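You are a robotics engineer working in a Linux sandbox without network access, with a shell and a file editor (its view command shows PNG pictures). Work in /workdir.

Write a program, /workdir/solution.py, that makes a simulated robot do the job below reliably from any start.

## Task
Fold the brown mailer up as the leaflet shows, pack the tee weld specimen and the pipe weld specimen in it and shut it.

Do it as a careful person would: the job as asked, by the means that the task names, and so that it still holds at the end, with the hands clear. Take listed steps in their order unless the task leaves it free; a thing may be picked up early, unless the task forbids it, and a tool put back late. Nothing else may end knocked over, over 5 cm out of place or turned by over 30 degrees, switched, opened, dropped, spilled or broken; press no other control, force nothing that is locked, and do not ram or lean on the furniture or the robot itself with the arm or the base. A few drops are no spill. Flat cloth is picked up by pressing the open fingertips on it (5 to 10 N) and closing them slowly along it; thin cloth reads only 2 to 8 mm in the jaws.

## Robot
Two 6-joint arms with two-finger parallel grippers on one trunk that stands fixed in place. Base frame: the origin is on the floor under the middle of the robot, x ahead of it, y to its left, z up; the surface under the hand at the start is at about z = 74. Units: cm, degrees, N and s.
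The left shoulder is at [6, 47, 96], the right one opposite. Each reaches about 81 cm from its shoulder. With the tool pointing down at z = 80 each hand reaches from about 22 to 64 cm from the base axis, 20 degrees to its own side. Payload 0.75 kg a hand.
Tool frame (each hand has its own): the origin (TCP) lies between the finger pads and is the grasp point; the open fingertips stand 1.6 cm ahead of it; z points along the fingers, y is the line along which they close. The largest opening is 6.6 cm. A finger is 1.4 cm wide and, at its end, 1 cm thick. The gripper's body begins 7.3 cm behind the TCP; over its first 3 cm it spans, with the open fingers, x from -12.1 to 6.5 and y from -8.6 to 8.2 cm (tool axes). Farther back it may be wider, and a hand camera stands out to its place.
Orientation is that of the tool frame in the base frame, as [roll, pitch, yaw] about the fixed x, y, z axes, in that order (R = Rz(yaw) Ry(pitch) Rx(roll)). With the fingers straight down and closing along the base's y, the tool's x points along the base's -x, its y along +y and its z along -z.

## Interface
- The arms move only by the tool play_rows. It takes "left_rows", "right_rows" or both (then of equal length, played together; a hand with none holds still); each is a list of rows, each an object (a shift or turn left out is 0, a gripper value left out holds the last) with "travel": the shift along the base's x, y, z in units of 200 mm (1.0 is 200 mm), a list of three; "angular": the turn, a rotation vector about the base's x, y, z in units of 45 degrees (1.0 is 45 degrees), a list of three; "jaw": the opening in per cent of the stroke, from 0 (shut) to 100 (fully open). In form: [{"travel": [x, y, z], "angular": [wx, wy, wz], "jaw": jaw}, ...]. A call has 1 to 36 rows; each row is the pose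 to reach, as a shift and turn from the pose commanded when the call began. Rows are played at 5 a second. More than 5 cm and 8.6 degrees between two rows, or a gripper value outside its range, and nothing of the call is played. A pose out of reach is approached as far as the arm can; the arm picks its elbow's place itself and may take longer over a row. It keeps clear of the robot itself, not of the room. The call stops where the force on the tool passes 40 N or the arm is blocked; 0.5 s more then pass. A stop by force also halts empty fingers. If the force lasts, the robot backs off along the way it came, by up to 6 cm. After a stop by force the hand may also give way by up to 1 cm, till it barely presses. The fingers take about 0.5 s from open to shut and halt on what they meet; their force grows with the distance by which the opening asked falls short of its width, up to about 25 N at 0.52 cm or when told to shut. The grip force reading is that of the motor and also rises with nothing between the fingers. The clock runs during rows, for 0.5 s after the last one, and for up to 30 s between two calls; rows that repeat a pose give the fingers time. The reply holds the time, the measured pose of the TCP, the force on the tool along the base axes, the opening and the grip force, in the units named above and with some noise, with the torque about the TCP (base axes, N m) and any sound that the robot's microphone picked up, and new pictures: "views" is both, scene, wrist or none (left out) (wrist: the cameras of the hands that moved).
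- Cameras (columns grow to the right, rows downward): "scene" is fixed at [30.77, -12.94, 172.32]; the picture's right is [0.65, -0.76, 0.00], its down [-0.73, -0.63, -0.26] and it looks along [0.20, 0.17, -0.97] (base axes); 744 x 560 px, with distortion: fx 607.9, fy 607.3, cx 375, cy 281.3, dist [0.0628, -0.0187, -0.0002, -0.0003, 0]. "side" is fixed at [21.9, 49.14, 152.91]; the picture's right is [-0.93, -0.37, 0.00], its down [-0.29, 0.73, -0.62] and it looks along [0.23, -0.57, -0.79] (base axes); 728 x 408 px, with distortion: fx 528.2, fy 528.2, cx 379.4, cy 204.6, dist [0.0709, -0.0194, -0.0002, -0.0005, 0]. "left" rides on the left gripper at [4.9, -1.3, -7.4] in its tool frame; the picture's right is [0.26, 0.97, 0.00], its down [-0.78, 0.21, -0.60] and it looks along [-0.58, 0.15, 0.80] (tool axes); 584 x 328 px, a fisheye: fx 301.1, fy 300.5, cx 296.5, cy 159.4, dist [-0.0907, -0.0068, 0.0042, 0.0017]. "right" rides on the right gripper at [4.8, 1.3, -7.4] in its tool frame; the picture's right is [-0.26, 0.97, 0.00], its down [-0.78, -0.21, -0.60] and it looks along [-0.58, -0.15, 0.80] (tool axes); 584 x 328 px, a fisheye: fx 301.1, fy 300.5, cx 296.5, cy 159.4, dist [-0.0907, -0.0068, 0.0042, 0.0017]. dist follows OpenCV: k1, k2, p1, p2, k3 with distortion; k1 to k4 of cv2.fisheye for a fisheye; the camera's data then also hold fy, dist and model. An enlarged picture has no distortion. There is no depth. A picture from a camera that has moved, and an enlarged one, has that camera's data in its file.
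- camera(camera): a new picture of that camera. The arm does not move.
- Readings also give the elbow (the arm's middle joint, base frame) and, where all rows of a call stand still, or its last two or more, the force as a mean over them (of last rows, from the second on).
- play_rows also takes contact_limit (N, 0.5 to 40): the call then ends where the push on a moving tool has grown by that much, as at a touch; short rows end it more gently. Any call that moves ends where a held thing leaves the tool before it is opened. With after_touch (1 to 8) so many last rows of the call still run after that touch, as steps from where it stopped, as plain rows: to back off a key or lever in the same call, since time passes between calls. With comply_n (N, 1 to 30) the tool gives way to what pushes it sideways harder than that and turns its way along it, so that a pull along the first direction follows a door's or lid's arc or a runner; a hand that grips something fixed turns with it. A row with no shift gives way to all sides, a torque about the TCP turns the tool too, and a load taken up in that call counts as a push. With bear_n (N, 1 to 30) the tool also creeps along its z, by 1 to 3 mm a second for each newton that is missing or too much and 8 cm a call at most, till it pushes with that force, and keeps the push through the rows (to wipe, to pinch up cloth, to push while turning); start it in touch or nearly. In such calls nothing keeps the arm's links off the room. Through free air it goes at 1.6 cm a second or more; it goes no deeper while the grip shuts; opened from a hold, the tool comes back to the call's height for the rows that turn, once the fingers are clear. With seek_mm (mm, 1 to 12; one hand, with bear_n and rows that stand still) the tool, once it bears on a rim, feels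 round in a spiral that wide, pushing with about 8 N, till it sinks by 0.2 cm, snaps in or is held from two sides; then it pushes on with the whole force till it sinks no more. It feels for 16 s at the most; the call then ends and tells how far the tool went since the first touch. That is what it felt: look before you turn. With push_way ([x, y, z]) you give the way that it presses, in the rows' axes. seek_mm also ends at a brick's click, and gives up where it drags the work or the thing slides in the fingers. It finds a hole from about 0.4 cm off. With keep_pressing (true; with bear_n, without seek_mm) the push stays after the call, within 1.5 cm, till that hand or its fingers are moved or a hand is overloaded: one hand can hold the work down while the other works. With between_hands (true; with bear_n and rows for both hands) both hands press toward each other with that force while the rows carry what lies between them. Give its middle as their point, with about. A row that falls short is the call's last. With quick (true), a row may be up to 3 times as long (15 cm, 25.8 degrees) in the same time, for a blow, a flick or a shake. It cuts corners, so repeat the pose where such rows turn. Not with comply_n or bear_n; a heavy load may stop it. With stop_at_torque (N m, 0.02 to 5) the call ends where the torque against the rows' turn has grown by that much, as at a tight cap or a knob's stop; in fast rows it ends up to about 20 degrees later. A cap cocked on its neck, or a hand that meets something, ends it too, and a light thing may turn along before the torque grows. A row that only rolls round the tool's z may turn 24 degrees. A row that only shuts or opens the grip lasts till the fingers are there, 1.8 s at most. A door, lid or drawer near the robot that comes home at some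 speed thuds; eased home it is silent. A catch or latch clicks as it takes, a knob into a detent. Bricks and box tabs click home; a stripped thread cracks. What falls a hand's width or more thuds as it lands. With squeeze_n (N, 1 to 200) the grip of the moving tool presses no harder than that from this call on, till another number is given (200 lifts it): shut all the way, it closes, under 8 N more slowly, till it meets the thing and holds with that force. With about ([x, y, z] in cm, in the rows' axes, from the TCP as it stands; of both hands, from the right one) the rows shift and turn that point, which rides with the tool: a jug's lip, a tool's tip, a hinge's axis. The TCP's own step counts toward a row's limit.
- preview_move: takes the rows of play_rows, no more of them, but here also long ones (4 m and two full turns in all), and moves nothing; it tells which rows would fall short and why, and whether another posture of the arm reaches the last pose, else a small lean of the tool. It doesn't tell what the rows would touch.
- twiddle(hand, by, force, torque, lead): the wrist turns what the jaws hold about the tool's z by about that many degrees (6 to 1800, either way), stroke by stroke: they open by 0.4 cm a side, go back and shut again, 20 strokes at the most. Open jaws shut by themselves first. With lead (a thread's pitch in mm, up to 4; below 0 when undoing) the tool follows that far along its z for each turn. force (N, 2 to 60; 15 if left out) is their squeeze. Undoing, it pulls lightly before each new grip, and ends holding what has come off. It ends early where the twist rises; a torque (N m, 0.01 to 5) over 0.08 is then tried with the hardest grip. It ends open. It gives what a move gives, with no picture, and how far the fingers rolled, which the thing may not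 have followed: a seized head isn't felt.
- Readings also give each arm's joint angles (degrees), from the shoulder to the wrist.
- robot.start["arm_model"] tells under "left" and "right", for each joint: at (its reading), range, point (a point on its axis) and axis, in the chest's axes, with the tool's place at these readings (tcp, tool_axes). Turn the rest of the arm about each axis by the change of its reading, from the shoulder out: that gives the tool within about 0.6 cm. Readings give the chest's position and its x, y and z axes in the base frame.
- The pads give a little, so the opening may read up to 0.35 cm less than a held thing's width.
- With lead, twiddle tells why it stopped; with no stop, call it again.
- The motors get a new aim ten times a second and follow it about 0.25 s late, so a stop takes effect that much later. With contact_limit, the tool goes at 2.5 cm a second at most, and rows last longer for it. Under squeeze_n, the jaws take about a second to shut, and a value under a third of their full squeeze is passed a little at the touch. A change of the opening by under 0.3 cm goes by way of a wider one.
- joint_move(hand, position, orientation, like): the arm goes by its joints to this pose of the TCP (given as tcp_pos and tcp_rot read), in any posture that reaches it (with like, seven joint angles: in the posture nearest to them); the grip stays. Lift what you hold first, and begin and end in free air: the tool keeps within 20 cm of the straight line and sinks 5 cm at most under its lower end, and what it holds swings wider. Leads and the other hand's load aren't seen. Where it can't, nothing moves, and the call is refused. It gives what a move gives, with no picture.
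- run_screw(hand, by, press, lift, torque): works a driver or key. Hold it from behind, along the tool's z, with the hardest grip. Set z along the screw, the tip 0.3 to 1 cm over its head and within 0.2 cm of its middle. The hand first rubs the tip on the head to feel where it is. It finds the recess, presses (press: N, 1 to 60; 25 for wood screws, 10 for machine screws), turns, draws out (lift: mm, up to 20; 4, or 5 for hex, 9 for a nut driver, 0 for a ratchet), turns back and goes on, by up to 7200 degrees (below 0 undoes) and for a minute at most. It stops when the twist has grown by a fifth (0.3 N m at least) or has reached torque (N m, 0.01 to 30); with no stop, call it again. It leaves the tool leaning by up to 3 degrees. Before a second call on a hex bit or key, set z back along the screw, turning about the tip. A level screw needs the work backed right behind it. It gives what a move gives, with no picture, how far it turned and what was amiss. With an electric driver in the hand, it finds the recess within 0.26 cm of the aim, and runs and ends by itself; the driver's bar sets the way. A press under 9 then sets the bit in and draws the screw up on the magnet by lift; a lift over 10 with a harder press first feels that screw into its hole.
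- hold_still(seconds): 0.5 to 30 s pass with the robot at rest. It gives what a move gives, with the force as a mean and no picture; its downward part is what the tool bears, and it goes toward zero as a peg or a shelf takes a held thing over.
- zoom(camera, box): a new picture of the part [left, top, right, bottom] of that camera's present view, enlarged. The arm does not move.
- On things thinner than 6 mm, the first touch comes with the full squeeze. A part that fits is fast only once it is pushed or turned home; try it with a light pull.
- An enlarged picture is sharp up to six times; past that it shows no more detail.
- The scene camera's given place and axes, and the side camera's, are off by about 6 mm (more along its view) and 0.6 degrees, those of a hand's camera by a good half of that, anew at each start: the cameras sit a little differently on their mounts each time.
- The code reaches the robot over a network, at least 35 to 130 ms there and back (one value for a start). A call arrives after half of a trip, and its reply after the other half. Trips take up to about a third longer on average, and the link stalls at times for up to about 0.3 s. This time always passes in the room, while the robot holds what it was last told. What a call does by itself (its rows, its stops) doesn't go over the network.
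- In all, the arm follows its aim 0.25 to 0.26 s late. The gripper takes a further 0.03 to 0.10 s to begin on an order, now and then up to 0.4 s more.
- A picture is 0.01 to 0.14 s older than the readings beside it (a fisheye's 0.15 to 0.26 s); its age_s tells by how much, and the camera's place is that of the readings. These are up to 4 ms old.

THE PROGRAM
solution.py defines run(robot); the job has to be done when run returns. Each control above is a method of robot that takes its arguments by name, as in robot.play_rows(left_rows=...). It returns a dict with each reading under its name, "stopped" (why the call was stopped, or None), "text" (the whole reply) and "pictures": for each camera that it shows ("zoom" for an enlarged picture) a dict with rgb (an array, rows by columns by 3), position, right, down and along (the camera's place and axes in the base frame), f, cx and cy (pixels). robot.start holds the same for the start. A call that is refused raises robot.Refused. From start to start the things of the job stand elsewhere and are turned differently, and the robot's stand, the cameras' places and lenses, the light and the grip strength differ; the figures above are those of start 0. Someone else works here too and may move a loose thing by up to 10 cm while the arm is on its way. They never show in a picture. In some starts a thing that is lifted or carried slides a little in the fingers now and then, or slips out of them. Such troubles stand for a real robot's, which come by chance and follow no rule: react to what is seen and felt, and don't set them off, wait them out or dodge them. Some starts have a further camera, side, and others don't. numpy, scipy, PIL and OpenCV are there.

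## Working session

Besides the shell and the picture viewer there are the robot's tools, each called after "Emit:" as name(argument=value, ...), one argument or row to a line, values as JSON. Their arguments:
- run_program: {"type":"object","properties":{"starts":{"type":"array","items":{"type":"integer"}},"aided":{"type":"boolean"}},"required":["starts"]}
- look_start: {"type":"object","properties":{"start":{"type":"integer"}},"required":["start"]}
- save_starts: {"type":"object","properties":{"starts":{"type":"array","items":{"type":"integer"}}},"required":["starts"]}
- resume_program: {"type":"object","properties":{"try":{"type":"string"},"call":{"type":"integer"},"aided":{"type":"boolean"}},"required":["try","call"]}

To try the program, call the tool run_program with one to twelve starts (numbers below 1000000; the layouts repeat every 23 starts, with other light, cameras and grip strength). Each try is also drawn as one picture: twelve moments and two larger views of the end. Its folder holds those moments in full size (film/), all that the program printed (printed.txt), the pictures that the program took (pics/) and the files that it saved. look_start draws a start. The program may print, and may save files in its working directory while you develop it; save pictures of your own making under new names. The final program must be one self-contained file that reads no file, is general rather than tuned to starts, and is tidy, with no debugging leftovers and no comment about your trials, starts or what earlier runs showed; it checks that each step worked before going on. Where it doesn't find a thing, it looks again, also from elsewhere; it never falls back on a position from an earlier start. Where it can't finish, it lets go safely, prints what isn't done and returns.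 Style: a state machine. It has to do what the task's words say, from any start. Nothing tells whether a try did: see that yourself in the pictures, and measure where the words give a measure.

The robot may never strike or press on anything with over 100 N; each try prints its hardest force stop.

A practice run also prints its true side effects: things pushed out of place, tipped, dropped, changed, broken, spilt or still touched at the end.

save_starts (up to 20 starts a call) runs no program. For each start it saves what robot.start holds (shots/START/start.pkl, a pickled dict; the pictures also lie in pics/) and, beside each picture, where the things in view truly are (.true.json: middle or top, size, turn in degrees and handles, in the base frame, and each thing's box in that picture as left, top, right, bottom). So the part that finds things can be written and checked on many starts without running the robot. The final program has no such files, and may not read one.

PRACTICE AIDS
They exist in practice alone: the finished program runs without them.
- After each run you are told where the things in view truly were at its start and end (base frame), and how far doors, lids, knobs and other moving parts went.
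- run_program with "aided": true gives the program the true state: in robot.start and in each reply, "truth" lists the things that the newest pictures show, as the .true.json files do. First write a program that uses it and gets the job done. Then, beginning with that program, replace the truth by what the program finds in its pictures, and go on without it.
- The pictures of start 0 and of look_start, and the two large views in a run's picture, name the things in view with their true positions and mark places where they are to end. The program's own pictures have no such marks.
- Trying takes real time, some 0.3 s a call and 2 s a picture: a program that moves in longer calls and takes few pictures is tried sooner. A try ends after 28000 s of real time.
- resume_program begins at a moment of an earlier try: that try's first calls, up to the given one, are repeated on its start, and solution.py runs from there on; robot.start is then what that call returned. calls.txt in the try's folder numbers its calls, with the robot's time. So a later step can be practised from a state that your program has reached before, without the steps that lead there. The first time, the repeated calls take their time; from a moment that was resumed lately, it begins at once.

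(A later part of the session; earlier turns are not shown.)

```bash
cd /workdir && sed -n 1560,1935p solution.py
```

```text
    def under_side(self, s, angle):
        """Fingers under the side flap, which stands at an angle."""
        outer, top, inner = sided(s, 'outer', 'top', 'inner')
        tilt = np.interp(angle, (20, 90), (55, 24))
        R = self.facing(s, np.interp(tilt, (24, 35, 45, 55), (265, 220, 175, 160)), tilt, 180)
        point, normal = self.on(inner, s, np.interp(angle, (35, 90), (20.1, 19.1)), -2, **{outer: angle, top: 0, inner: 0})
        return against(point + 1.5 * sind(max(35 - angle, 0)) * normal, normal, R)

    def over_side(self, s, angle, wall=90.0):
        """One finger on the inner wall, which has been rolled over by an angle, and the other outside the outer wall."""
        outer, top, inner = sided(s, 'outer', 'top', 'inner')
        tilt = np.interp(angle, (0, 90, 165), (24, 14, 0))
        R = self.leaning(np.interp(angle, (0, 60), (0, 8)), self.facing(s, np.interp(angle, (0, 30), (265, 270)), tilt, 180))
        along = np.interp(angle, (0, 60, 135, 148, 160, 180), (19.1, 19.0, 20.5, 20.8, 21.3, 20.5))
        point, normal = self.on(inner, s, along, -2, **{outer: wall, top: angle / 2, inner: angle / 2})
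        n = np.abs(normal @ R)
        finger = point + normal * (0.7 * n[0] + 0.5 * n[1] + CARD / 2)
        out = R[:, 1] * np.sign(R[:, 1] @ self.way(s, 0, 0))
        room = HALF_X + WALL * cosd(wall) + np.interp(angle, (75, 120, 160, 180), (1.6, 0.5, 0.4, 0.1)) - s * self.box.local(finger)[0]
        jaw = np.clip(room / cosd(tilt) - 0.5, 0, OPEN * min(angle / 50, 1))
        return finger + out * (0.5 + jaw / 2), R, jaw

    def raise_side(self, s):
        """Stands a side flap up. If it lies on the table, the hand on the front wall tips the mailer to let a finger under."""
        arm, holder, outer = self.hand(s), self.hand(-s), sided(s, 'outer')[0]
        flat = self.box.angles[outer] < 22
        now = 14 if flat else self.box.angles[outer] - 8
        start = self.under_side(s, now)
        self.travel({arm: (start[0] + self.way(4 * s, 0, 0.3), start[1], 0)})
        if flat:
            self.go(holder, *[self.wall_grip(-s, 5.5, 4, roll=a) for a in (5, 10)], speed=8)
        self.go(arm, start, speed=8)
        if flat:
            self.go(holder, *[self.wall_grip(-s, 5.5, 4, roll=a) for a in (5, 0)], speed=6)
        self.box.angles[outer] = now
        self.sweep(arm, outer, partial(self.under_side, s), 90)

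    def lower_side(self, s):
        arm, outer = self.hand(s), sided(s, 'outer')[0]
        self.sweep(arm, outer, partial(self.under_side, s), 36, 14)
        self.box.angles[outer] = 43
        self.go(arm, (arm.aim[0] + self.way(4 * s, 0, 0),))

    def catch_side(self, s):
        """Stands up a side that has been rolled over before and has sprung back; returns how far it is rolled."""
        arm, (outer, top, inner) = self.hand(s), sided(s, 'outer', 'top', 'inner')

        def pose(angle):
            R = self.facing(s, np.interp(angle, (55, 90), (236, 262)), np.interp(angle, (55, 90), (28, 22)), 180)
            out = R[:, 1] * np.sign(R[:, 1] @ self.way(s, 0, 0))
            point, normal = self.on(outer, s, HALF_X + 5.1, -2, **{outer: angle})
            return point + 0.7 * normal - out * (OPEN / 2 + 0.5), R, OPEN

        start = pose(self.box.angles[outer])
        self.travel({arm: (start[0] + self.way(6 * s, 0, 0.5), *start[1:])})
        self.go(arm, start, speed=8)
        self.sweep(arm, outer, pose, 91, 6)
        return self.box.angles[top] + self.box.angles[inner] + 10

    def roll_side(self, s, now=0.0):
        """Rolls the inner wall over the ears."""
        self.go(self.hand(-s), self.wall_grip(-s, 5.5, 1), speed=6)
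        for a, b in ((now, max(now, 148)), (max(now, 148), 160), (160, 168), (168, 180)):
            self.go(self.hand(s), *[self.over_side(s, c) for c in span(a, b, 4)], speed=6)
        self.box.angles.update(zip(sided(s, 'top', 'inner', 'fear', 'bear'), (95, 85, 90, 90)))

    def straddle_side(self, s):
        """Sets the fingers astride a side that stays rolled by itself."""
        arm, (tip, R, jaw) = self.hand(s), self.over_side(s, 180)
        self.go(self.hand(-s), self.wall_grip(-s, 5.5, 1), speed=6)
        self.travel({arm: (tip - 8 * R[:, 2], R, 3.0)})
        self.settle(arm)
        self.go(arm, (tip,), (tip, R, jaw), speed=6)

    def press_side(self, s, clicks):
        """Pinches the rolled side and presses it down until its tab clicks into the floor's slot."""
        arm = self.hand(s)
        low = arm.aim[0]
        for up, squeeze in ((0, 8), (1.0, 10), (1.5, 13)):
            self.go(arm, (low + up * Z, None, 0), speed=4, hold=2, squeeze_n=6)
            self.go(arm, (None, None, 0), hold=4, squeeze_n=200)
            self.go(arm, (low + (up / 2 - 1.2) * Z,), speed=2, hold=2, squeeze_n=squeeze)
            if self.clicks > clicks:
                break
        self.go(arm, (None, None, 2.5), (arm.aim[0] - 8 * arm.aim[1][:, 2],), speed=8, squeeze_n=200)
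        self.travel({arm: self.look_pose(s)})

    # ------------------------------------------------------------ wings, tuck flap and lid

    def lid_grip(self, s, jaw=0.0, up=0.0, x=3.0):
        """Fingers astride the upright lid, from above."""
        return self.on('lid', s, x, 18.6 + up)[0], self.leaning(3 + up, self.facing(s, 0, 8 + 2 * up, 180)), jaw

    def fold_wing(self, s):
        """A wing that rests far inward would block the tuck flap, so it is bent no further than need be."""
        arm, holder, name, grip = self.hand(s), self.hand(-s), sided(s, 'wing')[0], partial(self.lid_grip, -s)

        def pose(wing, off=0.0):
            R = self.facing(s, 150, 62, np.interp(wing, (0, 90), (188, 162)))
            point, normal = self.on(name, s, WING_X + np.interp(wing, (0, 90, 120), (4.3, 3.4, 3.1)), 17.0, **{name: wing})
            return against(point + off * normal, normal, R)

        self.travel({holder: grip(OPEN, 3.5, 19)})
        self.go(holder, grip(OPEN, 3.5), speed=12)
        self.settle(holder)
        self.go(holder, grip(OPEN, 0.5), speed=8)
        self.box.angles['lid'] = 93 - self.box.angles['back']
        self.go(holder, grip(0.8), speed=6)
        self.go(holder, grip(), speed=2, hold=3)
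        self.check_grip(holder, 'lid')
        start = pose(self.box.angles[name], 1.4)
        self.travel({arm: (start[0] + self.way(5 * s, 0, 0), start[1], 0)})
        self.go(arm, start)
        self.sweep(arm, name, pose, 170 if s > 0 else 166)
        self.wait(7)
        self.sweep(arm, name, pose, 80, 10)
        self.box.angles[name] = 92
        self.go(arm, (self.at(s, 20, 0, 14),))
        self.go(holder, grip(5), grip(5, 3.5), grip(5, 3.5, 19), speed=12)
        self.box.angles['lid'] = 3

    def tuck_grip(self, lid, tuck, jaw=0.0, up=0.0):
        """Fingers astride the tuck flap, from its free end."""
        point = self.on('tuck', 1, 0.0, 22.7, lid=lid, tuck=tuck)[0]
        R = self.leaning(self.box.angles['back'] - 90 + lid + tuck, self.facing(1, 180, 23, 180))
        return point - up * R[:, 2], R, jaw

    def fold_tuck(self, most=88):
        arm, grip, lid, now = self.right, self.tuck_grip, self.box.angles['lid'], self.box.angles['tuck']
        self.travel({self.left: self.park_pose(self.left), arm: grip(lid, now, 5, 6)})
        self.settle(arm)
        self.go(arm, grip(lid, now, 5), grip(lid, now, 0.8), speed=8)
        self.go(arm, grip(lid, now), speed=2, hold=3)
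        self.check_grip(arm, 'tuck flap')
        self.box.angles['back'] += 2
        self.sweep(arm, 'tuck', lambda a: grip(lid + np.interp(a - now, (0, 10, 60), (0, 5, 3)), a), most, 7)
        self.wait(7)
        rest = 0.58 * most
        self.sweep(arm, 'tuck', partial(grip, lid), rest, 10)
        self.go(arm, grip(lid, rest, 3), grip(lid, rest, 3, 6), speed=10)
        self.box.angles['back'] -= 2

    def open_lid(self, most=-37):
        """Bends a half shut lid back with the fingers between tuck flap and wing; the other hand presses on the left side."""
        arm, holder, R, hold = self.right, self.left, self.facing(1, 150, 65, 180), self.facing(-1, 180, 25, 180)

        def pose(lid, out=0.0):
            point = self.on('tuck', 1, 7.9, 24.5, lid=lid, tuck=self.box.angles['tuck'] / 2 + 58)[0]
            return point + (1.8 - out) * R[:, 2], R, 0.0

        self.travel({holder: (self.at(-1, 11, -3.3, 11), hold, 0), arm: pose(self.box.angles['lid'], 6)})
        self.press({holder: (self.at(-1, 9.4, -3.3, 0), hold, 0)}, level=WALL, give=0.4)
        self.settle(arm)
        self.go(arm, pose(self.box.angles['lid']), speed=6)
        self.sweep(arm, 'lid', pose, most)
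        self.wait(7)
        self.sweep(arm, 'lid', pose, 3)
        self.move({arm: [pose(3, 6)], holder: [(self.at(-1, 11, -3.3, 11),)]}, speed=8)
        self.box.angles['back'] = 84

    def on_tuck(self, lid, tuck, off=0.0, spare=OPEN):
        """One finger on the tuck flap; the other is clear of the lid by spare."""
        R = self.leaning(max(lid + tuck / 2 - 90, 20), self.facing(1, 180, np.interp(lid, (0, 30), (22, 10)), 180))
        across = R[:, 1] * np.sign(R[:, 1] @ self.way(0, 1, 0))
        point, normal = self.on('tuck', 1, -4.0, 21.0 + np.interp(lid + tuck, (50, 100, 125), (4.3, 4.0, 3.5)), lid=lid, tuck=tuck)
        n = np.abs(normal @ R)
        inner = point + normal * (0.7 * n[0] + 0.5 * n[1] + off) + 0.5 * across
        point, normal = self.on('lid', 1, -4.0, 18.0, lid=lid)
        jaw = ((point - inner) @ normal + 0.7 * abs(normal @ R[:, 0])) / (across @ normal) + spare
        jaw = min(jaw, np.interp(lid, (6, 22), (0, OPEN)))
        return inner + across * jaw / 2, R, jaw

    def on_lid(self, lid, lean, jaw):
        """The rear finger on the lid."""
        R = self.leaning(lean, self.facing(1, 180, np.interp(lean, (0, 30), (16, 10)), 180))
        across = R[:, 1] * np.sign(R[:, 1] @ self.way(0, 1, 0))
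        point, normal = self.on('lid', 1, -4.0, 17.8, lid=lid)
        return point + normal * 0.7 * abs(normal @ R[:, 0]) - across * jaw / 2, R, jaw

    def lead_tuck(self, stages):
        """Goes through stages in one call, so that the pinch never eases; the card is given time at each."""
        path = []
        for a, b in zip(stages, stages[1:]):
            for lid, tuck, spare, push in np.linspace(a, b, 3)[[1, 2, 2, 2]]:
                tip, R, jaw = self.on_tuck(lid, tuck, 0, spare)
                path.append((tip + push * self.way(0.5, 1, -0.4), R, jaw))
        self.go(self.right, *path, speed=6)

    def shut_lid(self):
        """Tucks the flap in behind the front wall and presses the lid home, the other hand backing the mailer."""
        arm, holder, on_tuck, on_lid = self.right, self.left, self.on_tuck, self.on_lid
        lid, tuck = self.box.angles['lid'], self.box.angles['tuck']
        start, stop = on_tuck(lid, tuck, 2.0), self.back_stop(-1, 1.0)
        self.travel({holder: (stop[0] + self.way(-7, 0, 1), stop[1], 0), arm: (start[0] + 2.5 * Z, *start[1:])})
        self.move({holder: [stop], arm: [start]}, speed=8)
        self.settle(holder, arm)
        lid += min(self.box.angles['back'] - 88, 0)
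        self.box.angles['back'] = 90
        self.move({holder: [self.back_stop(-1, -0.2)], arm: [on_tuck(lid, tuck)]}, speed=4)
        self.lead_tuck([(lid, tuck, OPEN, 0)] + [stage for stage in BENDING if stage[1] > tuck + 5])
        self.lead_tuck([BENDING[-1], *PINCHING])
        if arm.error()[2] > 0.85:
            raise Trouble('the tuck flap has landed on the front wall')
        for stage in PRESSING:
            self.go(arm, on_lid(*stage), speed=6)
        self.box.angles.update(lid=90, tuck=90)
        self.wait(15)
        self.go(arm, on_lid(97, 16, OPEN), on_lid(97, 16, 2.5), speed=4, hold=4)       # sets the front wall upright
        self.go(arm, on_lid(94, 16, 4.5), speed=4)
        self.go(arm, (arm.aim[0] + 1.5 * Z,), speed=2)
        self.move({arm: [(arm.aim[0] + 2 * Z,), (arm.aim[0] + 8 * Z,)],
                   holder: [self.back_stop(-1, 1.0), (self.at(-1, 18, 8, 8),)]}, speed=8)


# lid, tuck flap, the rear finger's room over the lid, and how far the hand leads against the card's spring
BENDING = ((8, 55, OPEN, 0), (15, 70, OPEN, 0), (24, 85, OPEN, 0.2), (35, 98, 3, 0.6))
PINCHING = ((43, 108, 1.0, 1.0), (47, 114, -0.2, 0.8), (51, 119, -0.2, 0.4), (60, 119, -0.2, 0.3), (68, 117, -0.25, 0.3))
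# lid, the fingers' lean and their opening
PRESSING = ((72, 22, 4.0), (77, 3, 4.2), (82, 3, OPEN), (92, 6, OPEN), (101, 8, OPEN))


# ---------------------------------------------------------------- handling the specimens

SPECIMENS = ('tee', 'pipe')
LEAN = 16


class Packing(Folds):

    def __init__(self, robot):
        super().__init__(robot)
        self.items = {}
        self.unseen = []                            # places where a hand's camera has failed to show a specimen

    def on_floor(self, item):
        x, y, _ = np.abs(self.box.local(item.place))
        return x < 8 and y < 4.5

    def in_box(self, name):
        return self.on_floor(self.items[name])

    def hand_view(self, arm):
        self.wait(0.7)
        return Shot(arm, self.picture(arm.name)).view

    def look_inside(self, arm):
        """Looks for the specimens on the mailer's floor; returns the names of those that lie there."""
        self.travel({arm: (self.at(1, 0, -3, 10), self.box.R @ tool(270, 26, 90), OPEN)})
        view = self.hand_view(arm)
        found = [find_item(view, name, self.box.origin, 8, True) for name in SPECIMENS]
        found = {item.name: item for item in found if item.merit > 0 and self.on_floor(item)}
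        self.items.update(found)
        return list(found)

    def find_items(self, names):
        """Looks for specimens with the scene camera, moving the arms aside to one place after another."""
        best = {name: Item(name, 0, 0, merit=-1) for name in names}
        for which in range(len(PARKING)):
            self.travel({arm: self.park_pose(arm, which) for arm in self.arms.values()})
            last = [self.items[name].place for name in names if name in self.items]
            for middle in last + [vec(48, -27, TABLE), vec(48, 27, TABLE)]:
                view = self.overhead(middle, 30)
                for on_card in (False, True)[:1 + (which > 0)]:
                    for name in [name for name in names if best[name].merit <= 0]:
                        best[name] = max(best[name], find_item(view, name, middle, 36, on_card), key=merit)
                if min(map(merit, best.values())) > 0:
                    return self.items.update(best)
        least = min(best.values(), key=merit)
        if least.merit < -0.12:
            raise Trouble('the %s specimen was not found' % least.name)
        self.items.update(best)

    def close_look(self, arm, item):
        """The specimen as the hand's camera sees it; where it was expected, a weak match will do.

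        If the scene camera has found it again where the hand's camera showed nothing, that place is taken.
        """
        view = self.hand_view(arm)
        for radius, on_card in ((4, False), (12, False), (12, True)):
            seen = find_item(view, item.name, item.place, radius, on_card)
            if seen.merit > (-0.25 if np.linalg.norm(seen.place - item.place) < 0.8 else -0.05):
                return seen
        return item if gaps([item.place], self.unseen)[0] < 1 else None

    def grip_for(self, item):
        """The best way to take a specimen: the arm, its pose, its tilt and the width to be held."""
        others = [other.place + Z for other in self.items.values() if other.name != item.name]
        leaflet = self.table.leaflet[gaps(self.table.leaflet, [item.place]) < 22]
        leaflet = [p + vec(0.5 * h - 3.5, 0, h) for p in leaflet[::3] for h in (2, 8, 14)]
        for arm in sorted(self.arms.values(), key=lambda arm: arm.side * (self.box.y - item.y)):
            points, ways = np.vstack([self.obstacles(arm), *others, *leaflet]), []
            for tilt in (LEAN, 0, -16, 32, -32, 42):
                for point, spin, width in item.grips():
                    R = tool(spin, tilt, spin + 180)
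                    tip = point + (0.2 + clearance(R, 0)) * Z + 0.5 * R[:, 2] * (1, 1, 0)
                    qs = [arm.solve(tip + h * Z, R, HOME, 6) for h in (0, 9)]
                    if all(q is not None and q[4] > 20 for q in qs):
                        room = min(room_around(tip + h * Z, R, OPEN, points) for h in (0, 4.5, 9))
                        worth = 40 * min(room, 2) - abs(tilt - LEAN) - 2 * width - 0.1 * abs(qs[0][5] + 120 * arm.side)
                        ways.append((worth, arm, tip, R, tilt, width))
            if ways:
                return max(ways, key=lambda way: way[0])[1:]
        raise Trouble('the %s specimen is out of reach' % item.name)

    def hover(self, name):
        """Brings a hand over a specimen, looking at it on the way down; returns the grip, or None if it has moved."""
        item = self.items[name]
        arm, tip, R, tilt, width = self.grip_for(item)
        self.travel({arm: (tip + 9 * Z, R, OPEN)})
        for _ in range(2):
            seen = self.close_look(arm, item)
            self.items[name] = seen or item
            if not seen or np.linalg.norm(seen.place - item.place) > 1.5 or abs(wrap(seen.yaw - item.yaw)) > 12:
                self.go(arm, (vec(*arm.aim[0][:2], tip[2] + 9),), speed=10)
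                return None
            turn = rot(Z, wrap(seen.yaw - item.yaw))
            item, tip, R = seen, seen.place + turn @ (tip - item.place), turn @ R
            self.go(arm, (tip + 4 * Z, R), speed=10)
        self.settle(arm)
        return arm, tip, R, tilt, width

    def pick(self, name):
        """Takes a specimen off the table."""
        grip = self.hover(name) or self.hover(name) or self.hover(name)
        if not grip:
            self.unseen.append(self.items[name].place)
            raise Trouble('the %s specimen is not where it was seen' % name)
        arm, tip, R, tilt, width = grip
        self.go(arm, (tip,), speed=5)
        self.go(arm, (None, None, 0), speed=8, hold=3, squeeze_n=200)
        if not width - 0.7 < arm.gap < width + 0.9:
            raise Trouble('the %s specimen is not in the fingers' % name)
        self.go(arm, (tip + 3 * Z,), speed=6, carrying=True)
        return arm, tip, R, tilt

    def let_go(self, arm):
        self.go(arm, (None, None, min(arm.gap + 1.2, OPEN)), speed=4, hold=2)

    def stow(self, name):
        """Sets a specimen down at the nearest free spot that is in easy reach."""
        arm, tip, R, _ = self.pick(name)
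        item, spots = self.items[name], self.table.bare
        reach = gaps(spots, arm.points[1:2])
        room = np.minimum(gaps(spots, self.table.in_use(self.box)) - 7, gaps(spots, self.table.leaflet) - 12)
        room = np.minimum(room, gaps(spots, self.table.barred) - 4)
        room = np.minimum(room, gaps(spots, [other.place for other in self.items.values() if other is not item]) - 10)
        cost = 10 * np.maximum(-room, 0) + 10 * np.maximum(np.abs(reach - 45) - 7, 0) + gaps(spots, [item.place])
        for spot in spots[np.argsort(cost)[:40]]:
            for yaw in (0, 30, -30, 60, -60):
                there = spot + rot(Z, yaw) @ (tip - item.place), rot(Z, yaw) @ R
                if all(arm.solve(there[0] + h * Z, there[1], margin=6) is not None for h in (0, 8)):
                    self.go(arm, (there[0] + 3 * Z, there[1]), (there[0] + 0.25 * Z,), speed=8, carrying=True)
                    self.items[name] = Item(name, *spot[:2], item.yaw + yaw)
                    self.let_go(arm)
                    self.rise(arm, by=8)
                    self.travel({arm: self.park_pose(arm)})
                    return
        self.go(arm, (tip,), speed=6)
        raise Trouble('there is no spot for the %s specimen' % name)

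    def pack(self, name):
        """Lays a specimen on the mailer's floor, beside the other one."""
        arm, _, _, tilt = self.pick(name)
        packed = [self.box.local(self.items[other].place)[0] for other in SPECIMENS if other != name and self.in_box(other)]
        s = -np.sign(packed[0]) if packed else -arm.side
        R = self.box.R @ tool(270, LEAN, 90)
        tip = self.at(s, 3.2, 0.2, CARD + 0.3 + clearance(R, 0) + 2.3 * sind(abs(LEAN - tilt)))
        self.go(arm, (arm.aim[0] + 4.5 * Z,), speed=8, carrying=True)
        self.travel({arm: (tip + self.way(0, -1.5, 7.5), R)}, carrying=True)
        self.settle(arm)
        self.go(arm, (tip + self.way(0, -0.5, 3),), (tip,), speed=6, carrying=True)
        self.let_go(arm)
        self.go(arm, (tip + self.way(0, -2, 9),), speed=10)
        self.look_inside(arm)
```

```bash
cd /workdir && sed -n 1935,2110p solution.py
```

```text
# ---------------------------------------------------------------- the state machine

State = namedtuple('State', 'name reached act loose back tries place')
SIDE = {1: 'right', -1: 'left'}


class Job(Packing):

    def __init__(self, robot):
        super().__init__(robot)
        self.tries, self.to_do, self.clicked = Counter(), [], set()
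        self.troubled = False                       # whether the last attempt was cut short

    def angle(self, name):
        return self.box.angles[name]

    def upright(self, wall):
        """A wall that leans out lifts its ears against the rolled sides, so it gets a second fold first."""
        least = (86.5, 86.5, 84, 75) if wall == 'back' else (84.5, 84.5, 75, 75)
        return self.angle(wall) > least[min(self.tries['folding the %s wall' % wall], 3)] and not self.angle('floor')

    def rolled(self, s):
        outer, top, inner = (self.angle(name) for name in sided(s, 'outer', 'top', 'inner'))
        return outer > 80 and top + inner > 160

    def locked(self, s):
        return self.rolled(s) and (s in self.clicked or self.tries['locking the %s side' % SIDE[s]] > 3)

    def shut(self):
        return self.angle('lid') + self.angle('back') > 170

    def in_the_way(self):
        """The specimens that lie where the work is done, or almost out of reach."""
        used = self.table.in_use(self.box)
        return [name for name, item in self.items.items() if gaps([item.place], used)[0] < 5
                or gaps([item.place], [arm.points[1] for arm in self.arms.values()])[0] > 55]

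    def survey(self):
        for arm in self.arms.values():
            self.go(arm, self.park_pose(arm))
        view = colours(View(self.picture('scene')))
        view.position, view.axes = self.scene.position, self.scene.axes
        self.find_items(SPECIMENS)
        self.table = Table(view, self.box)

    def clear(self):
        self.stow(self.in_the_way()[0])

    def fold_ears(self, s):
        self.hold_wall(-s, -2.6)
        for name in sided(s, 'fear', 'bear'):
            if self.angle(name) < 76:
                self.fold_ear(s, name)
        self.leave_wall(-s, -2.6)

    def start_side(self, s):
        self.hold_wall(-s, 5.5)
        self.raise_side(s)
        self.lower_side(s)
        self.leave_wall(-s, 5.5)

    def lock_side(self, s):
        self.hold_wall(-s, 5.5)
        if not self.rolled(-s) or self.rolled(s) or self.angle('back') < 85:
            self.straighten_back(s)
        clicks = self.clicks
        if self.rolled(s):
            self.straddle_side(s)
        elif sum(self.angle(name) for name in sided(s, 'top', 'inner')) > 50:
            self.roll_side(s, self.catch_side(s))
        else:
            self.raise_side(s)
            self.roll_side(s)
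        self.press_side(s, clicks)
        if self.clicks > clicks:
            self.clicked.add(s)
        self.leave_wall(-s, 5.5)

    def states(self):
        """Each state: its goal, what is done to reach it, the creases that this moves, and the state to go back to."""
        angle, done = self.angle, []

        def add(name, reached, act, loose=None, back=None, tries=3, place=None):
            done.append(State(name, reached, act, loose, back or name, tries, place))

        add('calibrating', lambda: self.scene is not None, self.calibrate)
        add('finding the specimens', lambda: self.table is not None, self.survey)
        add('making room', lambda: not self.in_the_way(), self.clear, tries=6)
        add('squaring the blank', lambda: angle('back') > 15 or self.box.near(self.table.flat, 1.5, 2.5, 5),
            lambda: self.drag(self.table.flat, self.tries['squaring the blank']), [], tries=10)
        add('raising a wing', lambda: angle('wingR') > 35 or angle('back') > 33, self.peel_wing, ['wingR'],
            'making room', 6)
        add('lifting the lid', lambda: angle('back') > 33, self.lift_lid, ['back', 'wingR'], 'making room', 4)
        add('setting the floor down', lambda: not angle('floor'), self.level_floor, ['floor'], tries=5)
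        add('raising the front wall', lambda: angle('front') > 45 and not angle('floor'),
            lambda: self.raise_front(self.table.work), ['floor', 'front', 'back'], 'lifting the lid', 4)
        for wall, act in (('front', self.set_front), ('back', self.set_back)):
            add('folding the %s wall' % wall, partial(self.upright, wall), act, ['floor', wall], 'setting the floor down', 4, 'work')
        for s, side in SIDE.items():
            ears = sided(s, 'fear', 'bear')
            add('folding the %s ears' % side, lambda ears=ears: min(map(angle, ears)) >= 76, partial(self.fold_ears, s),
                ears, tries=4, place='work')
        add('raising the left side', lambda: angle('outerL') > 28, partial(self.start_side, -1), ['outerL'], place='work')
        for s, side in SIDE.items():
            add('locking the %s side' % side, partial(self.locked, s), partial(self.lock_side, s),
                sided(s, 'outer', 'inner'), tries=5, place='work')
        for name in SPECIMENS:
            add('packing the %s specimen' % name, partial(self.in_box, name), partial(self.pack, name), [], tries=6,
                place='middle')
        for s, side in SIDE.items():
            wing = sided(s, 'wing')
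            add('folding the %s wing' % side, lambda wing=wing: angle(wing[0]) > 80, partial(self.fold_wing, s), wing,
                place='middle')
        add('opening the lid', lambda: angle('lid') < 18 or self.shut(), self.open_lid, ['lid', 'tuck'], tries=5)
        add('folding the tuck flap', lambda: angle('tuck') > 33, self.fold_tuck, ['tuck'], place='middle')
        add('shutting the lid', self.shut, self.shut_lid, ['lid', 'tuck'], 'opening the lid', 4, 'middle')
        return done

    def attempt(self, state):
        """Acts once and then looks at what has come of it."""
        before, self.troubled = copy.deepcopy(self.box), False
        try:
            state.act()
        except (Trouble, self.robot.Refused):
            self.troubled = True
            self.withdraw()
        if state.loose is not None or (self.troubled and self.box):
            self.look(state.loose or [], self.alternatives(before))
        for s in (1, -1):
            if self.box and self.rolled(s):
                self.firm.update(sided(s, 'outer', 'fear', 'bear'))
        if state.name.startswith('packing') and not state.reached():
            name = state.name.split()[2]
            if name not in self.look_inside(self.right):
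                self.find_items([name])
        elif self.troubled and self.table and self.angle('back') < 33:
            self.find_items(SPECIMENS)

    def alternatives(self, before):
        """What the mailer may be like if the last step has not gone as expected."""
        halfway = {name: (self.angle(name) + before.angles[name]) / 2 for name in CREASES}
        return [before.toward(self.box, f).bent(angles) for f in (0, 0.25, 0.5, 0.75, 1)
                for angles in (before.angles, halfway, self.box.angles)]

    def work(self):
        """Runs the states in turn."""
        states = self.states()
        names, tries, i = [state.name for state in states], self.tries, 0
        while i < len(states):
            state = states[i]
            self.to_do = names[i:]
            if state.reached():
                i += 1
                continue
            place = state.place and getattr(self.table, state.place)
            play = (1.5, 2, 3) if self.troubled else (2.8, 3, 6.5)
            if place and self.angle('lid') < 18 and not self.box.near(place, *play) and tries['sliding'] < 10:
                state = State('sliding', None, partial(self.slide, place), [], state.name, 10, None)
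            tries[state.name] += 1
            if tries[state.name] > state.tries:
                raise Trouble('it did not work in %d tries' % state.tries)
            self.attempt(state)
            if not (state.reached and state.reached()):
                i = names.index(state.back)


def run(robot):
    job = Job(robot)
    try:
        job.work()
    except (Trouble, robot.Refused) as trouble:
        job.withdraw()
        print('Stopped: %s. Not done: %s.' % (trouble, ', '.join(job.to_do)))
```

Emit:
run_program(
  starts=[1000,1001,1002,1003,1004,1005,1006,1007,1008,1009,1010,1011],
  aided=false,
)

```text
start 1000: the program ran to its end; ended at 1102 s after 495 calls; force stops 0; side effects: none; picture: runs/087_start1000/film.png
truly, at the start (base frame, cm): brown mailer middle [35.3, -15.4, 74.1], turned -72.0 degrees; tee weld specimen middle [48.9, -28.1, 74.8], turned 68.0 degrees; brown mailer inside top [35.7, -15.3, 74.3], turned -72.0 degrees; pipe weld specimen middle [54.2, 16.6, 74.8], turned -142.0 degrees; brown mailer right inner wall middle [41.2, -33.3, 74.1], turned to -0.0 degrees (shut 90.0, open 0.0); brown mailer right wall top middle [40.2, -30.2, 74.1], turned to -0.0 degrees (shut 90.0, open 0.0); brown mailer right outer wall middle [39.2, -27.1, 74.1], turned to -0.0 degrees (shut 90.0, open 0.0); brown mailer right front ear middle [31.3, -28.6, 74.1], turned to -0.0 degrees (shut 90.0, open 0.0); brown mailer right back ear middle [46.4, -23.6, 74.1], turned to 0.0 degrees (shut 90.0, open 0.0); brown mailer right lid wing middle [53.8, -20.2, 74.1], turned to 0.0 degrees (shut 90.0, open 0.0); brown mailer front wall middle [27.7, -17.9, 74.1], turned to 0.0 degrees (shut 90.0, open 0.0); brown mailer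 back wall middle [43.1, -12.9, 74.1], turned to -0.0 degrees (shut 90.0, open 0.0); brown mailer lid middle [50.6, -10.4, 74.1], turned to -0.0 degrees (shut 90.0, open 0.0)
truly, at the end (base frame, cm): brown mailer middle [36.5, 0.4, 74.1], turned -88.0 degrees; tee weld specimen middle [36.2, -2.7, 75.1], turned 2.0 degrees; brown mailer inside top [36.9, 0.4, 74.3], turned -88.0 degrees; pipe weld specimen middle [35.3, 3.8, 75.1], turned -161.0 degrees; brown mailer left wall top middle [36.2, 9.4, 80.1], turned to 83.3 degrees (shut 90.0, open 0.0); brown mailer right wall top middle [36.7, -8.6, 80.1], turned to 83.5 degrees (shut 90.0, open 0.0); brown mailer left front ear middle [33.3, 9.3, 77.0], turned to 89.4 degrees (shut 90.0, open 0.0); brown mailer left outer wall middle [36.2, 9.8, 77.1], turned to 89.6 degrees (shut 90.0, open 0.0); brown mailer left lid wing middle [36.4, 8.6, 77.7], turned to 89.0 degrees (shut 90.0, open 0.0); brown mailer left inner wall middle [36.2, 9.0, 77.3], turned to 96.0 degrees (shut 90.0, open 0.0); brown mailer right front ear middle [33.8, -8.7, 77.0], turned to 89.4 degrees (shut 90.0, open 0.0); brown mailer left back ear middle [39.1, 9.5, 76.9], turned to 89.5 degrees (shut 90.0, open 0.0); brown mailer right outer wall middle [36.7, -8.9, 77.1], turned to 89.6 degrees (shut 90.0, open 0.0); brown mailer right inner wall middle [36.7, -8.2, 77.3], turned to 95.7 degrees (shut 90.0, open 0.0); brown mailer right lid wing middle [36.8, -7.7, 77.7], turned to 91.1 degrees (shut 90.0, open 0.0); brown mailer right back ear middle [39.6, -8.5, 76.9], turned to 89.5 degrees (shut 90.0, open 0.0)
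truly, parts that move: brown mailer right inner wall turns from 90 (shut) to 0 (open) degrees: -0 at the start, -0 to 110 on the way, 95.7 at the end; brown mailer right wall top turns from 90 (shut) to 0 (open) degrees: -0 at the start, -0 to 97.9 on the way, 83.5 at the end; brown mailer right outer wall turns from 90 (shut) to 0 (open) degrees: -0 at the start, -0.1 to 90.3 on the way, 89.6 at the end; brown mailer right front ear turns from 90 (shut) to 0 (open) degrees: -0 at the start, -41 to 151 on the way, 89.4 at the end; brown mailer right back ear turns from 90 (shut) to 0 (open) degrees: 0 at the start, -25.7 to 146.1 on the way, 89.5 at the end; brown mailer right lid wing turns from 90 (shut) to 0 (open) degrees: 0 at the start, -17.5 to 154.4 on the way, 91.1 at the end; brown mailer front wall turns from 90 (shut) to 0 (open) degrees: 0 at the start, 0 to 151.6 on the way, 89.3 at the end; brown mailer back wall turns from 90 (shut) to 0 (open) degrees: -0 at the start, -0 to 147.1 on the way, 91.1 at the end

start 1001: the program ran to its end; ended at 1032 s after 482 calls; force stops 0; side effects: none; picture: runs/087_start1001/film.png
truly, at the start (base frame, cm): brown mailer middle [28.7, 0.8, 74.1], turned -61.0 degrees; tee weld specimen middle [51.5, -25.3, 74.8], turned -125.0 degrees; brown mailer inside top [29.0, 1.0, 74.3], turned -61.0 degrees; pipe weld specimen middle [52.1, 17.7, 74.8], turned 140.0 degrees; brown mailer right inner wall middle [37.8, -15.6, 74.1], turned to -0.0 degrees (shut 90.0, open 0.0); brown mailer right wall top middle [36.3, -12.8, 74.1], turned to -0.0 degrees (shut 90.0, open 0.0); brown mailer right outer wall middle [34.7, -10.0, 74.1], turned to -0.0 degrees (shut 90.0, open 0.0); brown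 mailer right back ear middle [41.1, -5.2, 74.1], turned to 0.0 degrees (shut 90.0, open 0.0); brown mailer right front ear middle [27.2, -12.9, 74.1], turned to -0.0 degrees (shut 90.0, open 0.0); brown mailer right lid wing middle [47.8, -0.4, 74.1], turned to 0.0 degrees (shut 90.0, open 0.0); brown mailer left back ear middle [30.2, 14.5, 74.1], turned to 0.0 degrees (shut 90.0, open 0.0); brown mailer left lid wing middle [37.7, 17.6, 74.1], turned to 0.0 degrees (shut 90.0, open 0.0); brown mailer back wall middle [35.8, 4.7, 74.1], turned to -0.0 degrees (shut 90.0, open 0.0); brown mailer left outer wall middle [22.7, 11.5, 74.1], turned to -0.0 degrees (shut 90.0, open 0.0); brown mailer left wall top middle [21.1, 14.4, 74.1], turned to -0.0 degrees (shut 90.0, open 0.0); brown mailer front wall middle [21.6, -3.1, 74.1], turned to 0.0 degrees (shut 90.0, open 0.0)
truly, at the end (base frame, cm): brown mailer middle [36.4, 0.3, 74.1], turned -91.0 degrees; tee weld specimen middle [36.6, -3.0, 75.1], turned 88.0 degrees; brown mailer inside top [36.8, 0.3, 74.3], turned -91.0 degrees; pipe weld specimen middle [35.4, 3.6, 75.1], turned 123.0 degrees; brown mailer left wall top middle [36.6, 9.3, 80.1], turned to 83.5 degrees (shut 90.0, open 0.0); brown mailer right wall top middle [36.2, -8.7, 80.1], turned to 82.4 degrees (shut 90.0, open 0.0); brown mailer left front ear middle [33.7, 9.4, 77.0], turned to 89.4 degrees (shut 90.0, open 0.0); brown mailer left outer wall middle [36.6, 9.6, 77.1], turned to 89.6 degrees (shut 90.0, open 0.0); brown mailer left inner wall middle [36.6, 8.9, 77.3], turned to 95.8 degrees (shut 90.0, open 0.0); brown mailer left lid wing middle [36.7, 8.4, 77.7], turned to 93.0 degrees (shut 90.0, open 0.0); brown mailer right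 front ear middle [33.2, -8.6, 77.0], turned to 89.4 degrees (shut 90.0, open 0.0); brown mailer right outer wall middle [36.1, -9.1, 77.1], turned to 89.6 degrees (shut 90.0, open 0.0); brown mailer right inner wall middle [36.2, -8.3, 77.3], turned to 96.9 degrees (shut 90.0, open 0.0); brown mailer right lid wing middle [36.3, -7.9, 77.7], turned to 91.4 degrees (shut 90.0, open 0.0); brown mailer left back ear middle [39.4, 9.2, 76.9], turned to 89.5 degrees (shut 90.0, open 0.0); brown mailer right back ear middle [39.0, -8.8, 76.9], turned to 89.5 degrees (shut 90.0, open 0.0)
truly, parts that move: brown mailer right inner wall turns from 90 (shut) to 0 (open) degrees: -0 at the start, -0 to 109.8 on the way, 96.9 at the end; brown mailer right wall top turns from 90 (shut) to 0 (open) degrees: -0 at the start, -0 to 98.3 on the way, 82.4 at the end; brown mailer right outer wall turns from 90 (shut) to 0 (open) degrees: -0 at the start, -0.1 to 90.4 on the way, 89.6 at the end; brown mailer right back ear turns from 90 (shut) to 0 (open) degrees: 0 at the start, -27.8 to 147.6 on the way, 89.5 at the end; brown mailer right front ear turns from 90 (shut) to 0 (open) degrees: -0 at the start, -47.5 to 145 on the way, 89.4 at the end; brown mailer right lid wing turns from 90 (shut) to 0 (open) degrees: 0 at the start, -15.4 to 156.3 on the way, 91.4 at the end; brown mailer left back ear turns from 90 (shut) to 0 (open) degrees: 0 at the start, -27.8 to 145.9 on the way, 89.5 at the end; brown mailer left lid wing turns from 90 (shut) to 0 (open) degrees: 0 at the start, 0 to 157.7 on the way, 93 at the end

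start 1002: the program ran to its end; ended at 1092 s after 518 calls; force stops 1, the hardest at 40 N; side effects: none; picture: runs/087_start1002/film.png
truly, at the start (base frame, cm): brown mailer middle [28.5, -14.4, 74.1], turned -96.0 degrees; tee weld specimen middle [36.3, -38.5, 74.8], turned -56.0 degrees; brown mailer inside top [28.9, -14.4, 74.3], turned -96.0 degrees; pipe weld specimen middle [54.8, 16.4, 74.8], turned 127.0 degrees; brown mailer left inner wall middle [30.4, 4.3, 74.1], turned to -0.0 degrees (shut 90.0, open 0.0); brown mailer left wall top middle [30.1, 1.1, 74.1], turned to -0.0 degrees (shut 90.0, open 0.0); brown mailer left back ear middle [37.6, -4.0, 74.1], turned to 0.0 degrees (shut 90.0, open 0.0); brown mailer left outer wall middle [29.7, -2.2, 74.1], turned to -0.0 degrees (shut 90.0, open 0.0); brown mailer left lid wing middle [45.5, -5.7, 74.1], turned to 0.0 degrees (shut 90.0, open 0.0); brown mailer left front ear middle [21.7, -2.4, 74.1], turned to -0.0 degrees (shut 90.0, open 0.0); brown mailer back wall middle [36.6, -15.2, 74.1], turned to -0.0 degrees (shut 90.0, open 0.0); brown mailer right outer wall middle [27.3, -26.6, 74.1], turned to -0.0 degrees (shut 90.0, open 0.0); brown mailer right back ear middle [35.3, -26.4, 74.1], turned to 0.0 degrees (shut 90.0, open 0.0); brown mailer right wall top middle [27.0, -29.9, 74.1], turned to -0.0 degrees (shut 90.0, open 0.0); brown mailer lid middle [44.5, -16.0, 74.1], turned to -0.0 degrees (shut 90.0, open 0.0); brown mailer right inner wall middle [26.7, -33.1, 74.1], turned to -0.0 degrees (shut 90.0, open 0.0)
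truly, at the end (base frame, cm): brown mailer middle [37.3, -0.3, 74.1], turned -91.0 degrees; tee weld specimen middle [37.1, -3.7, 75.1], turned 88.0 degrees; brown mailer inside top [37.7, -0.3, 74.3], turned -91.0 degrees; pipe weld specimen middle [36.4, 3.0, 75.1], turned 108.0 degrees; brown mailer left wall top middle [37.4, 8.8, 80.1], turned to 82.7 degrees (shut 90.0, open 0.0); brown mailer right wall top middle [37.2, -9.3, 80.1], turned to 81.9 degrees (shut 90.0, open 0.0); brown mailer left front ear middle [34.5, 8.8, 77.0], turned to 89.4 degrees (shut 90.0, open 0.0); brown mailer left outer wall middle [37.4, 9.1, 77.1], turned to 89.6 degrees (shut 90.0, open 0.0); brown mailer right front ear middle [34.2, -9.2, 77.0], turned to 89.4 degrees (shut 90.0, open 0.0); brown mailer left inner wall middle [37.4, 8.4, 77.3], turned to 96.5 degrees (shut 90.0, open 0.0); brown mailer right outer wall middle [37.2, -9.6, 77.1], turned to 89.6 degrees (shut 90.0, open 0.0); brown mailer left lid wing middle [37.5, 7.8, 77.7], turned to 93.6 degrees (shut 90.0, open 0.0); brown mailer right lid wing middle [37.3, -8.5, 77.7], turned to 89.0 degrees (shut 90.0, open 0.0); brown mailer right inner wall middle [37.2, -8.9, 77.3], turned to 97.3 degrees (shut 90.0, open 0.0); brown mailer left back ear middle [40.2, 8.7, 76.9], turned to 89.5 degrees (shut 90.0, open 0.0); brown mailer right back ear middle [40.0, -9.3, 76.9], turned to 89.5 degrees (shut 90.0, open 0.0)
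truly, parts that move: brown mailer left inner wall turns from 90 (shut) to 0 (open) degrees: -0 at the start, -0 to 110.1 on the way, 96.5 at the end; brown mailer left wall top turns from 90 (shut) to 0 (open) degrees: -0 at the start, -0.6 to 99.1 on the way, 82.7 at the end; brown mailer left back ear turns from 90 (shut) to 0 (open) degrees: 0 at the start, -28.5 to 144.2 on the way, 89.5 at the end; brown mailer left outer wall turns from 90 (shut) to 0 (open) degrees: -0 at the start, -0.1 to 90.4 on the way, 89.6 at the end; brown mailer left lid wing turns from 90 (shut) to 0 (open) degrees: 0 at the start, 0 to 160 on the way, 93.6 at the end; brown mailer left front ear turns from 90 (shut) to 0 (open) degrees: -0 at the start, -44.5 to 147.8 on the way, 89.4 at the end; brown mailer back wall turns from 90 (shut) to 0 (open) degrees: -0 at the start, -0 to 148.4 on the way, 91.3 at the end; brown mailer right outer wall turns from 90 (shut) to 0 (open) degrees: -0 at the start, -0.1 to 90.1 on the way, 89.6 at the end

start 1003: the program ran to its end; ended at 1136 s after 544 calls; force stops 0; side effects: none; picture: runs/087_start1003/film.png
truly, at the start (base frame, cm): brown mailer middle [36.5, -0.2, 74.1], turned -88.0 degrees; tee weld specimen middle [54.1, -17.2, 74.8], turned -37.0 degrees; brown mailer inside top [36.9, -0.2, 74.3], turned -88.0 degrees; pipe weld specimen middle [53.1, 17.1, 74.8], turned 166.0 degrees; brown mailer left inner wall middle [35.8, 18.6, 74.1], turned to -0.0 degrees (shut 90.0, open 0.0); brown mailer left wall top middle [35.9, 15.4, 74.1], turned to -0.0 degrees (shut 90.0, open 0.0); brown mailer left outer wall middle [36.0, 12.1, 74.1], turned to -0.0 degrees (shut 90.0, open 0.0); brown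 mailer left back ear middle [44.0, 11.4, 74.1], turned to 0.0 degrees (shut 90.0, open 0.0); brown mailer left front ear middle [28.1, 10.8, 74.1], turned to -0.0 degrees (shut 90.0, open 0.0); brown mailer right front ear middle [29.0, -11.7, 74.1], turned to -0.0 degrees (shut 90.0, open 0.0); brown mailer left lid wing middle [52.2, 10.8, 74.1], turned to 0.0 degrees (shut 90.0, open 0.0); brown mailer front wall middle [28.5, -0.5, 74.1], turned to -0.0 degrees (shut 90.0, open 0.0); brown mailer right outer wall middle [37.0, -12.5, 74.1], turned to -0.0 degrees (shut 90.0, open 0.0); brown mailer right wall top middle [37.1, -15.7, 74.1], turned to -0.0 degrees (shut 90.0, open 0.0); brown mailer back wall middle [44.6, 0.2, 74.1], turned to -0.0 degrees (shut 90.0, open 0.0); brown mailer right inner wall middle [37.3, -18.9, 74.1], turned to -0.0 degrees (shut 90.0, open 0.0)
truly, at the end (base frame, cm): brown mailer middle [36.4, 0.6, 74.1], turned -91.0 degrees; tee weld specimen middle [35.3, -2.9, 75.1], turned -92.0 degrees; brown mailer inside top [36.8, 0.6, 74.3], turned -91.0 degrees; pipe weld specimen middle [35.7, 3.9, 75.1], turned 149.0 degrees; brown mailer left wall top middle [36.6, 9.6, 80.1], turned to 83.9 degrees (shut 90.0, open 0.0); brown mailer right wall top middle [36.2, -8.4, 80.1], turned to 82.3 degrees (shut 90.0, open 0.0); brown mailer left front ear middle [33.6, 9.7, 77.0], turned to 89.4 degrees (shut 90.0, open 0.0); brown mailer left outer wall middle [36.6, 9.9, 77.1], turned to 89.6 degrees (shut 90.0, open 0.0); brown mailer left inner wall middle [36.6, 9.2, 77.3], turned to 95.4 degrees (shut 90.0, open 0.0); brown mailer left lid wing middle [36.7, 8.6, 77.7], turned to 94.1 degrees (shut 90.0, open 0.0); brown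 mailer right front ear middle [33.2, -8.4, 77.0], turned to 89.4 degrees (shut 90.0, open 0.0); brown mailer right outer wall middle [36.1, -8.8, 77.1], turned to 89.6 degrees (shut 90.0, open 0.0); brown mailer right lid wing middle [36.3, -7.7, 77.7], turned to 89.0 degrees (shut 90.0, open 0.0); brown mailer right inner wall middle [36.2, -8.1, 77.3], turned to 96.9 degrees (shut 90.0, open 0.0); brown mailer left back ear middle [39.4, 9.5, 76.9], turned to 89.5 degrees (shut 90.0, open 0.0); brown mailer right back ear middle [39.0, -8.5, 76.9], turned to 89.5 degrees (shut 90.0, open 0.0)
truly, parts that move: brown mailer left inner wall turns from 90 (shut) to 0 (open) degrees: -0 at the start, -0 to 110.6 on the way, 95.4 at the end; brown mailer left wall top turns from 90 (shut) to 0 (open) degrees: -0 at the start, -0.7 to 98.8 on the way, 83.9 at the end; brown mailer left outer wall turns from 90 (shut) to 0 (open) degrees: -0 at the start, -0.1 to 90.2 on the way, 89.6 at the end; brown mailer left back ear turns from 90 (shut) to 0 (open) degrees: 0 at the start, -29.9 to 140.7 on the way, 89.5 at the end; brown mailer left front ear turns from 90 (shut) to 0 (open) degrees: -0 at the start, -42.3 to 148.1 on the way, 89.4 at the end; brown mailer right front ear turns from 90 (shut) to 0 (open) degrees: -0 at the start, -42.3 to 149.7 on the way, 89.4 at the end; brown mailer left lid wing turns from 90 (shut) to 0 (open) degrees: 0 at the start, 0 to 159.2 on the way, 94.1 at the end; brown mailer front wall turns from 90 (shut) to 0 (open) degrees: -0 at the start, -0 to 151.9 on the way, 89.2 at the end

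start 1004: the program ran to its end; ended at 1102 s after 495 calls; force stops 0; side effects: none; picture: runs/087_start1004/film.png
truly, at the start (base frame, cm): brown mailer middle [29.4, -0.1, 74.1], turned -125.0 degrees; tee weld specimen middle [32.2, -30.2, 74.8], turned 70.0 degrees; brown mailer inside top [29.7, -0.4, 74.3], turned -125.0 degrees; pipe weld specimen middle [53.8, 36.4, 74.8], turned -165.0 degrees; brown mailer right outer wall middle [22.3, -10.2, 74.1], turned to -0.0 degrees (shut 90.0, open 0.0); brown mailer right back ear middle [29.5, -13.9, 74.1], turned to 0.0 degrees (shut 90.0, open 0.0); brown mailer left front ear middle [29.3, 13.6, 74.1], turned to -0.0 degrees (shut 90.0, open 0.0); brown mailer right wall top middle [20.5, -12.9, 74.1], turned to -0.0 degrees (shut 90.0, open 0.0); brown mailer back wall middle [36.0, -4.8, 74.1], turned to -0.0 degrees (shut 90.0, open 0.0); brown mailer left wall top middle [38.3, 12.7, 74.1], turned to -0.0 degrees (shut 90.0, open 0.0); brown mailer left outer wall middle [36.4, 10.0, 74.1], turned to -0.0 degrees (shut 90.0, open 0.0); brown mailer left inner wall middle [40.1, 15.3, 74.1], turned to -0.0 degrees (shut 90.0, open 0.0); brown mailer right front ear middle [16.4, -4.8, 74.1], turned to -0.0 degrees (shut 90.0, open 0.0); brown mailer right inner wall middle [18.6, -15.5, 74.1], turned to -0.0 degrees (shut 90.0, open 0.0); brown mailer front wall middle [22.7, 4.5, 74.1], turned to 0.0 degrees (shut 90.0, open 0.0); brown mailer right lid wing middle [36.6, -17.8, 74.1], turned to 0.0 degrees (shut 90.0, open 0.0)
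truly, at the end (base frame, cm): brown mailer middle [37.4, -0.2, 74.1], turned -91.0 degrees; tee weld specimen middle [36.3, -3.3, 75.1], turned -91.0 degrees; brown mailer inside top [37.8, -0.2, 74.3], turned -91.0 degrees; pipe weld specimen middle [36.8, 3.2, 75.1], turned 164.0 degrees; brown mailer left wall top middle [37.5, 8.9, 80.1], turned to 82.0 degrees (shut 90.0, open 0.0); brown mailer right wall top middle [37.2, -9.2, 80.1], turned to 84.0 degrees (shut 90.0, open 0.0); brown mailer left front ear middle [34.6, 8.9, 77.0], turned to 89.4 degrees (shut 90.0, open 0.0); brown mailer left outer wall middle [37.5, 9.2, 77.1], turned to 89.6 degrees (shut 90.0, open 0.0); brown mailer left inner wall middle [37.5, 8.5, 77.3], turned to 97.2 degrees (shut 90.0, open 0.0); brown mailer right outer wall middle [37.2, -9.5, 77.1], turned to 89.6 degrees (shut 90.0, open 0.0); brown mailer left lid wing middle [37.6, 7.8, 77.7], turned to 96.1 degrees (shut 90.0, open 0.0); brown mailer right lid wing middle [37.3, -8.4, 77.7], turned to 89.0 degrees (shut 90.0, open 0.0); brown mailer right inner wall middle [37.2, -8.8, 77.3], turned to 95.2 degrees (shut 90.0, open 0.0); brown mailer left back ear middle [40.4, 8.8, 76.9], turned to 89.5 degrees (shut 90.0, open 0.0); brown mailer right back ear middle [40.0, -9.2, 76.9], turned to 89.5 degrees (shut 90.0, open 0.0); brown mailer lid middle [37.4, -0.2, 79.8], turned to 91.6 degrees (shut 90.0, open 0.0)
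truly, parts that move: brown mailer right outer wall turns from 90 (shut) to 0 (open) degrees: -0 at the start, -0.1 to 90.4 on the way, 89.6 at the end; brown mailer right back ear turns from 90 (shut) to 0 (open) degrees: 0 at the start, -35 to 146.9 on the way, 89.5 at the end; brown mailer left front ear turns from 90 (shut) to 0 (open) degrees: -0 at the start, -39.9 to 150.9 on the way, 89.4 at the end; brown mailer right wall top turns from 90 (shut) to 0 (open) degrees: -0 at the start, -0 to 99.3 on the way, 84 at the end; brown mailer back wall turns from 90 (shut) to 0 (open) degrees: -0 at the start, -0 to 149.9 on the way, 91.1 at the end; brown mailer left wall top turns from 90 (shut) to 0 (open) degrees: -0 at the start, -0.8 to 98.6 on the way, 82 at the end; brown mailer left outer wall turns from 90 (shut) to 0 (open) degrees: -0 at the start, -0.1 to 90.3 on the way, 89.6 at the end; brown mailer left inner wall turns from 90 (shut) to 0 (open) degrees: -0 at the start, -0 to 109.7 on the way, 97.2 at the end

start 1005: the program ran to its end; ended at 1005 s after 474 calls; force stops 0; side effects: none; picture: runs/087_start1005/film.png
truly, at the start (base frame, cm): brown mailer middle [31.3, 6.4, 74.1], turned -100.0 degrees; tee weld specimen middle [47.8, -19.8, 74.8], turned 165.0 degrees; brown mailer inside top [31.7, 6.3, 74.3], turned -100.0 degrees; pipe weld specimen middle [54.7, 38.2, 74.8], turned 22.0 degrees; brown mailer left wall top middle [34.0, 21.8, 74.1], turned to -0.0 degrees (shut 90.0, open 0.0); brown mailer left outer wall middle [33.4, 18.5, 74.1], turned to -0.0 degrees (shut 90.0, open 0.0); brown mailer left inner wall middle [34.6, 24.9, 74.1], turned to -0.0 degrees (shut 90.0, open 0.0); brown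 mailer right back ear middle [37.1, -6.0, 74.1], turned to 0.0 degrees (shut 90.0, open 0.0); brown mailer left back ear middle [41.1, 16.1, 74.1], turned to 0.0 degrees (shut 90.0, open 0.0); brown mailer right outer wall middle [29.1, -5.7, 74.1], turned to -0.0 degrees (shut 90.0, open 0.0); brown mailer right wall top middle [28.5, -8.9, 74.1], turned to -0.0 degrees (shut 90.0, open 0.0); brown mailer right inner wall middle [28.0, -12.1, 74.1], turned to -0.0 degrees (shut 90.0, open 0.0); brown mailer right lid wing middle [45.3, -6.6, 74.1], turned to 0.0 degrees (shut 90.0, open 0.0); brown mailer left front ear middle [25.4, 18.9, 74.1], turned to -0.0 degrees (shut 90.0, open 0.0); brown mailer back wall middle [39.3, 5.0, 74.1], turned to -0.0 degrees (shut 90.0, open 0.0); brown mailer right front ear middle [21.5, -3.3, 74.1], turned to -0.0 degrees (shut 90.0, open 0.0)
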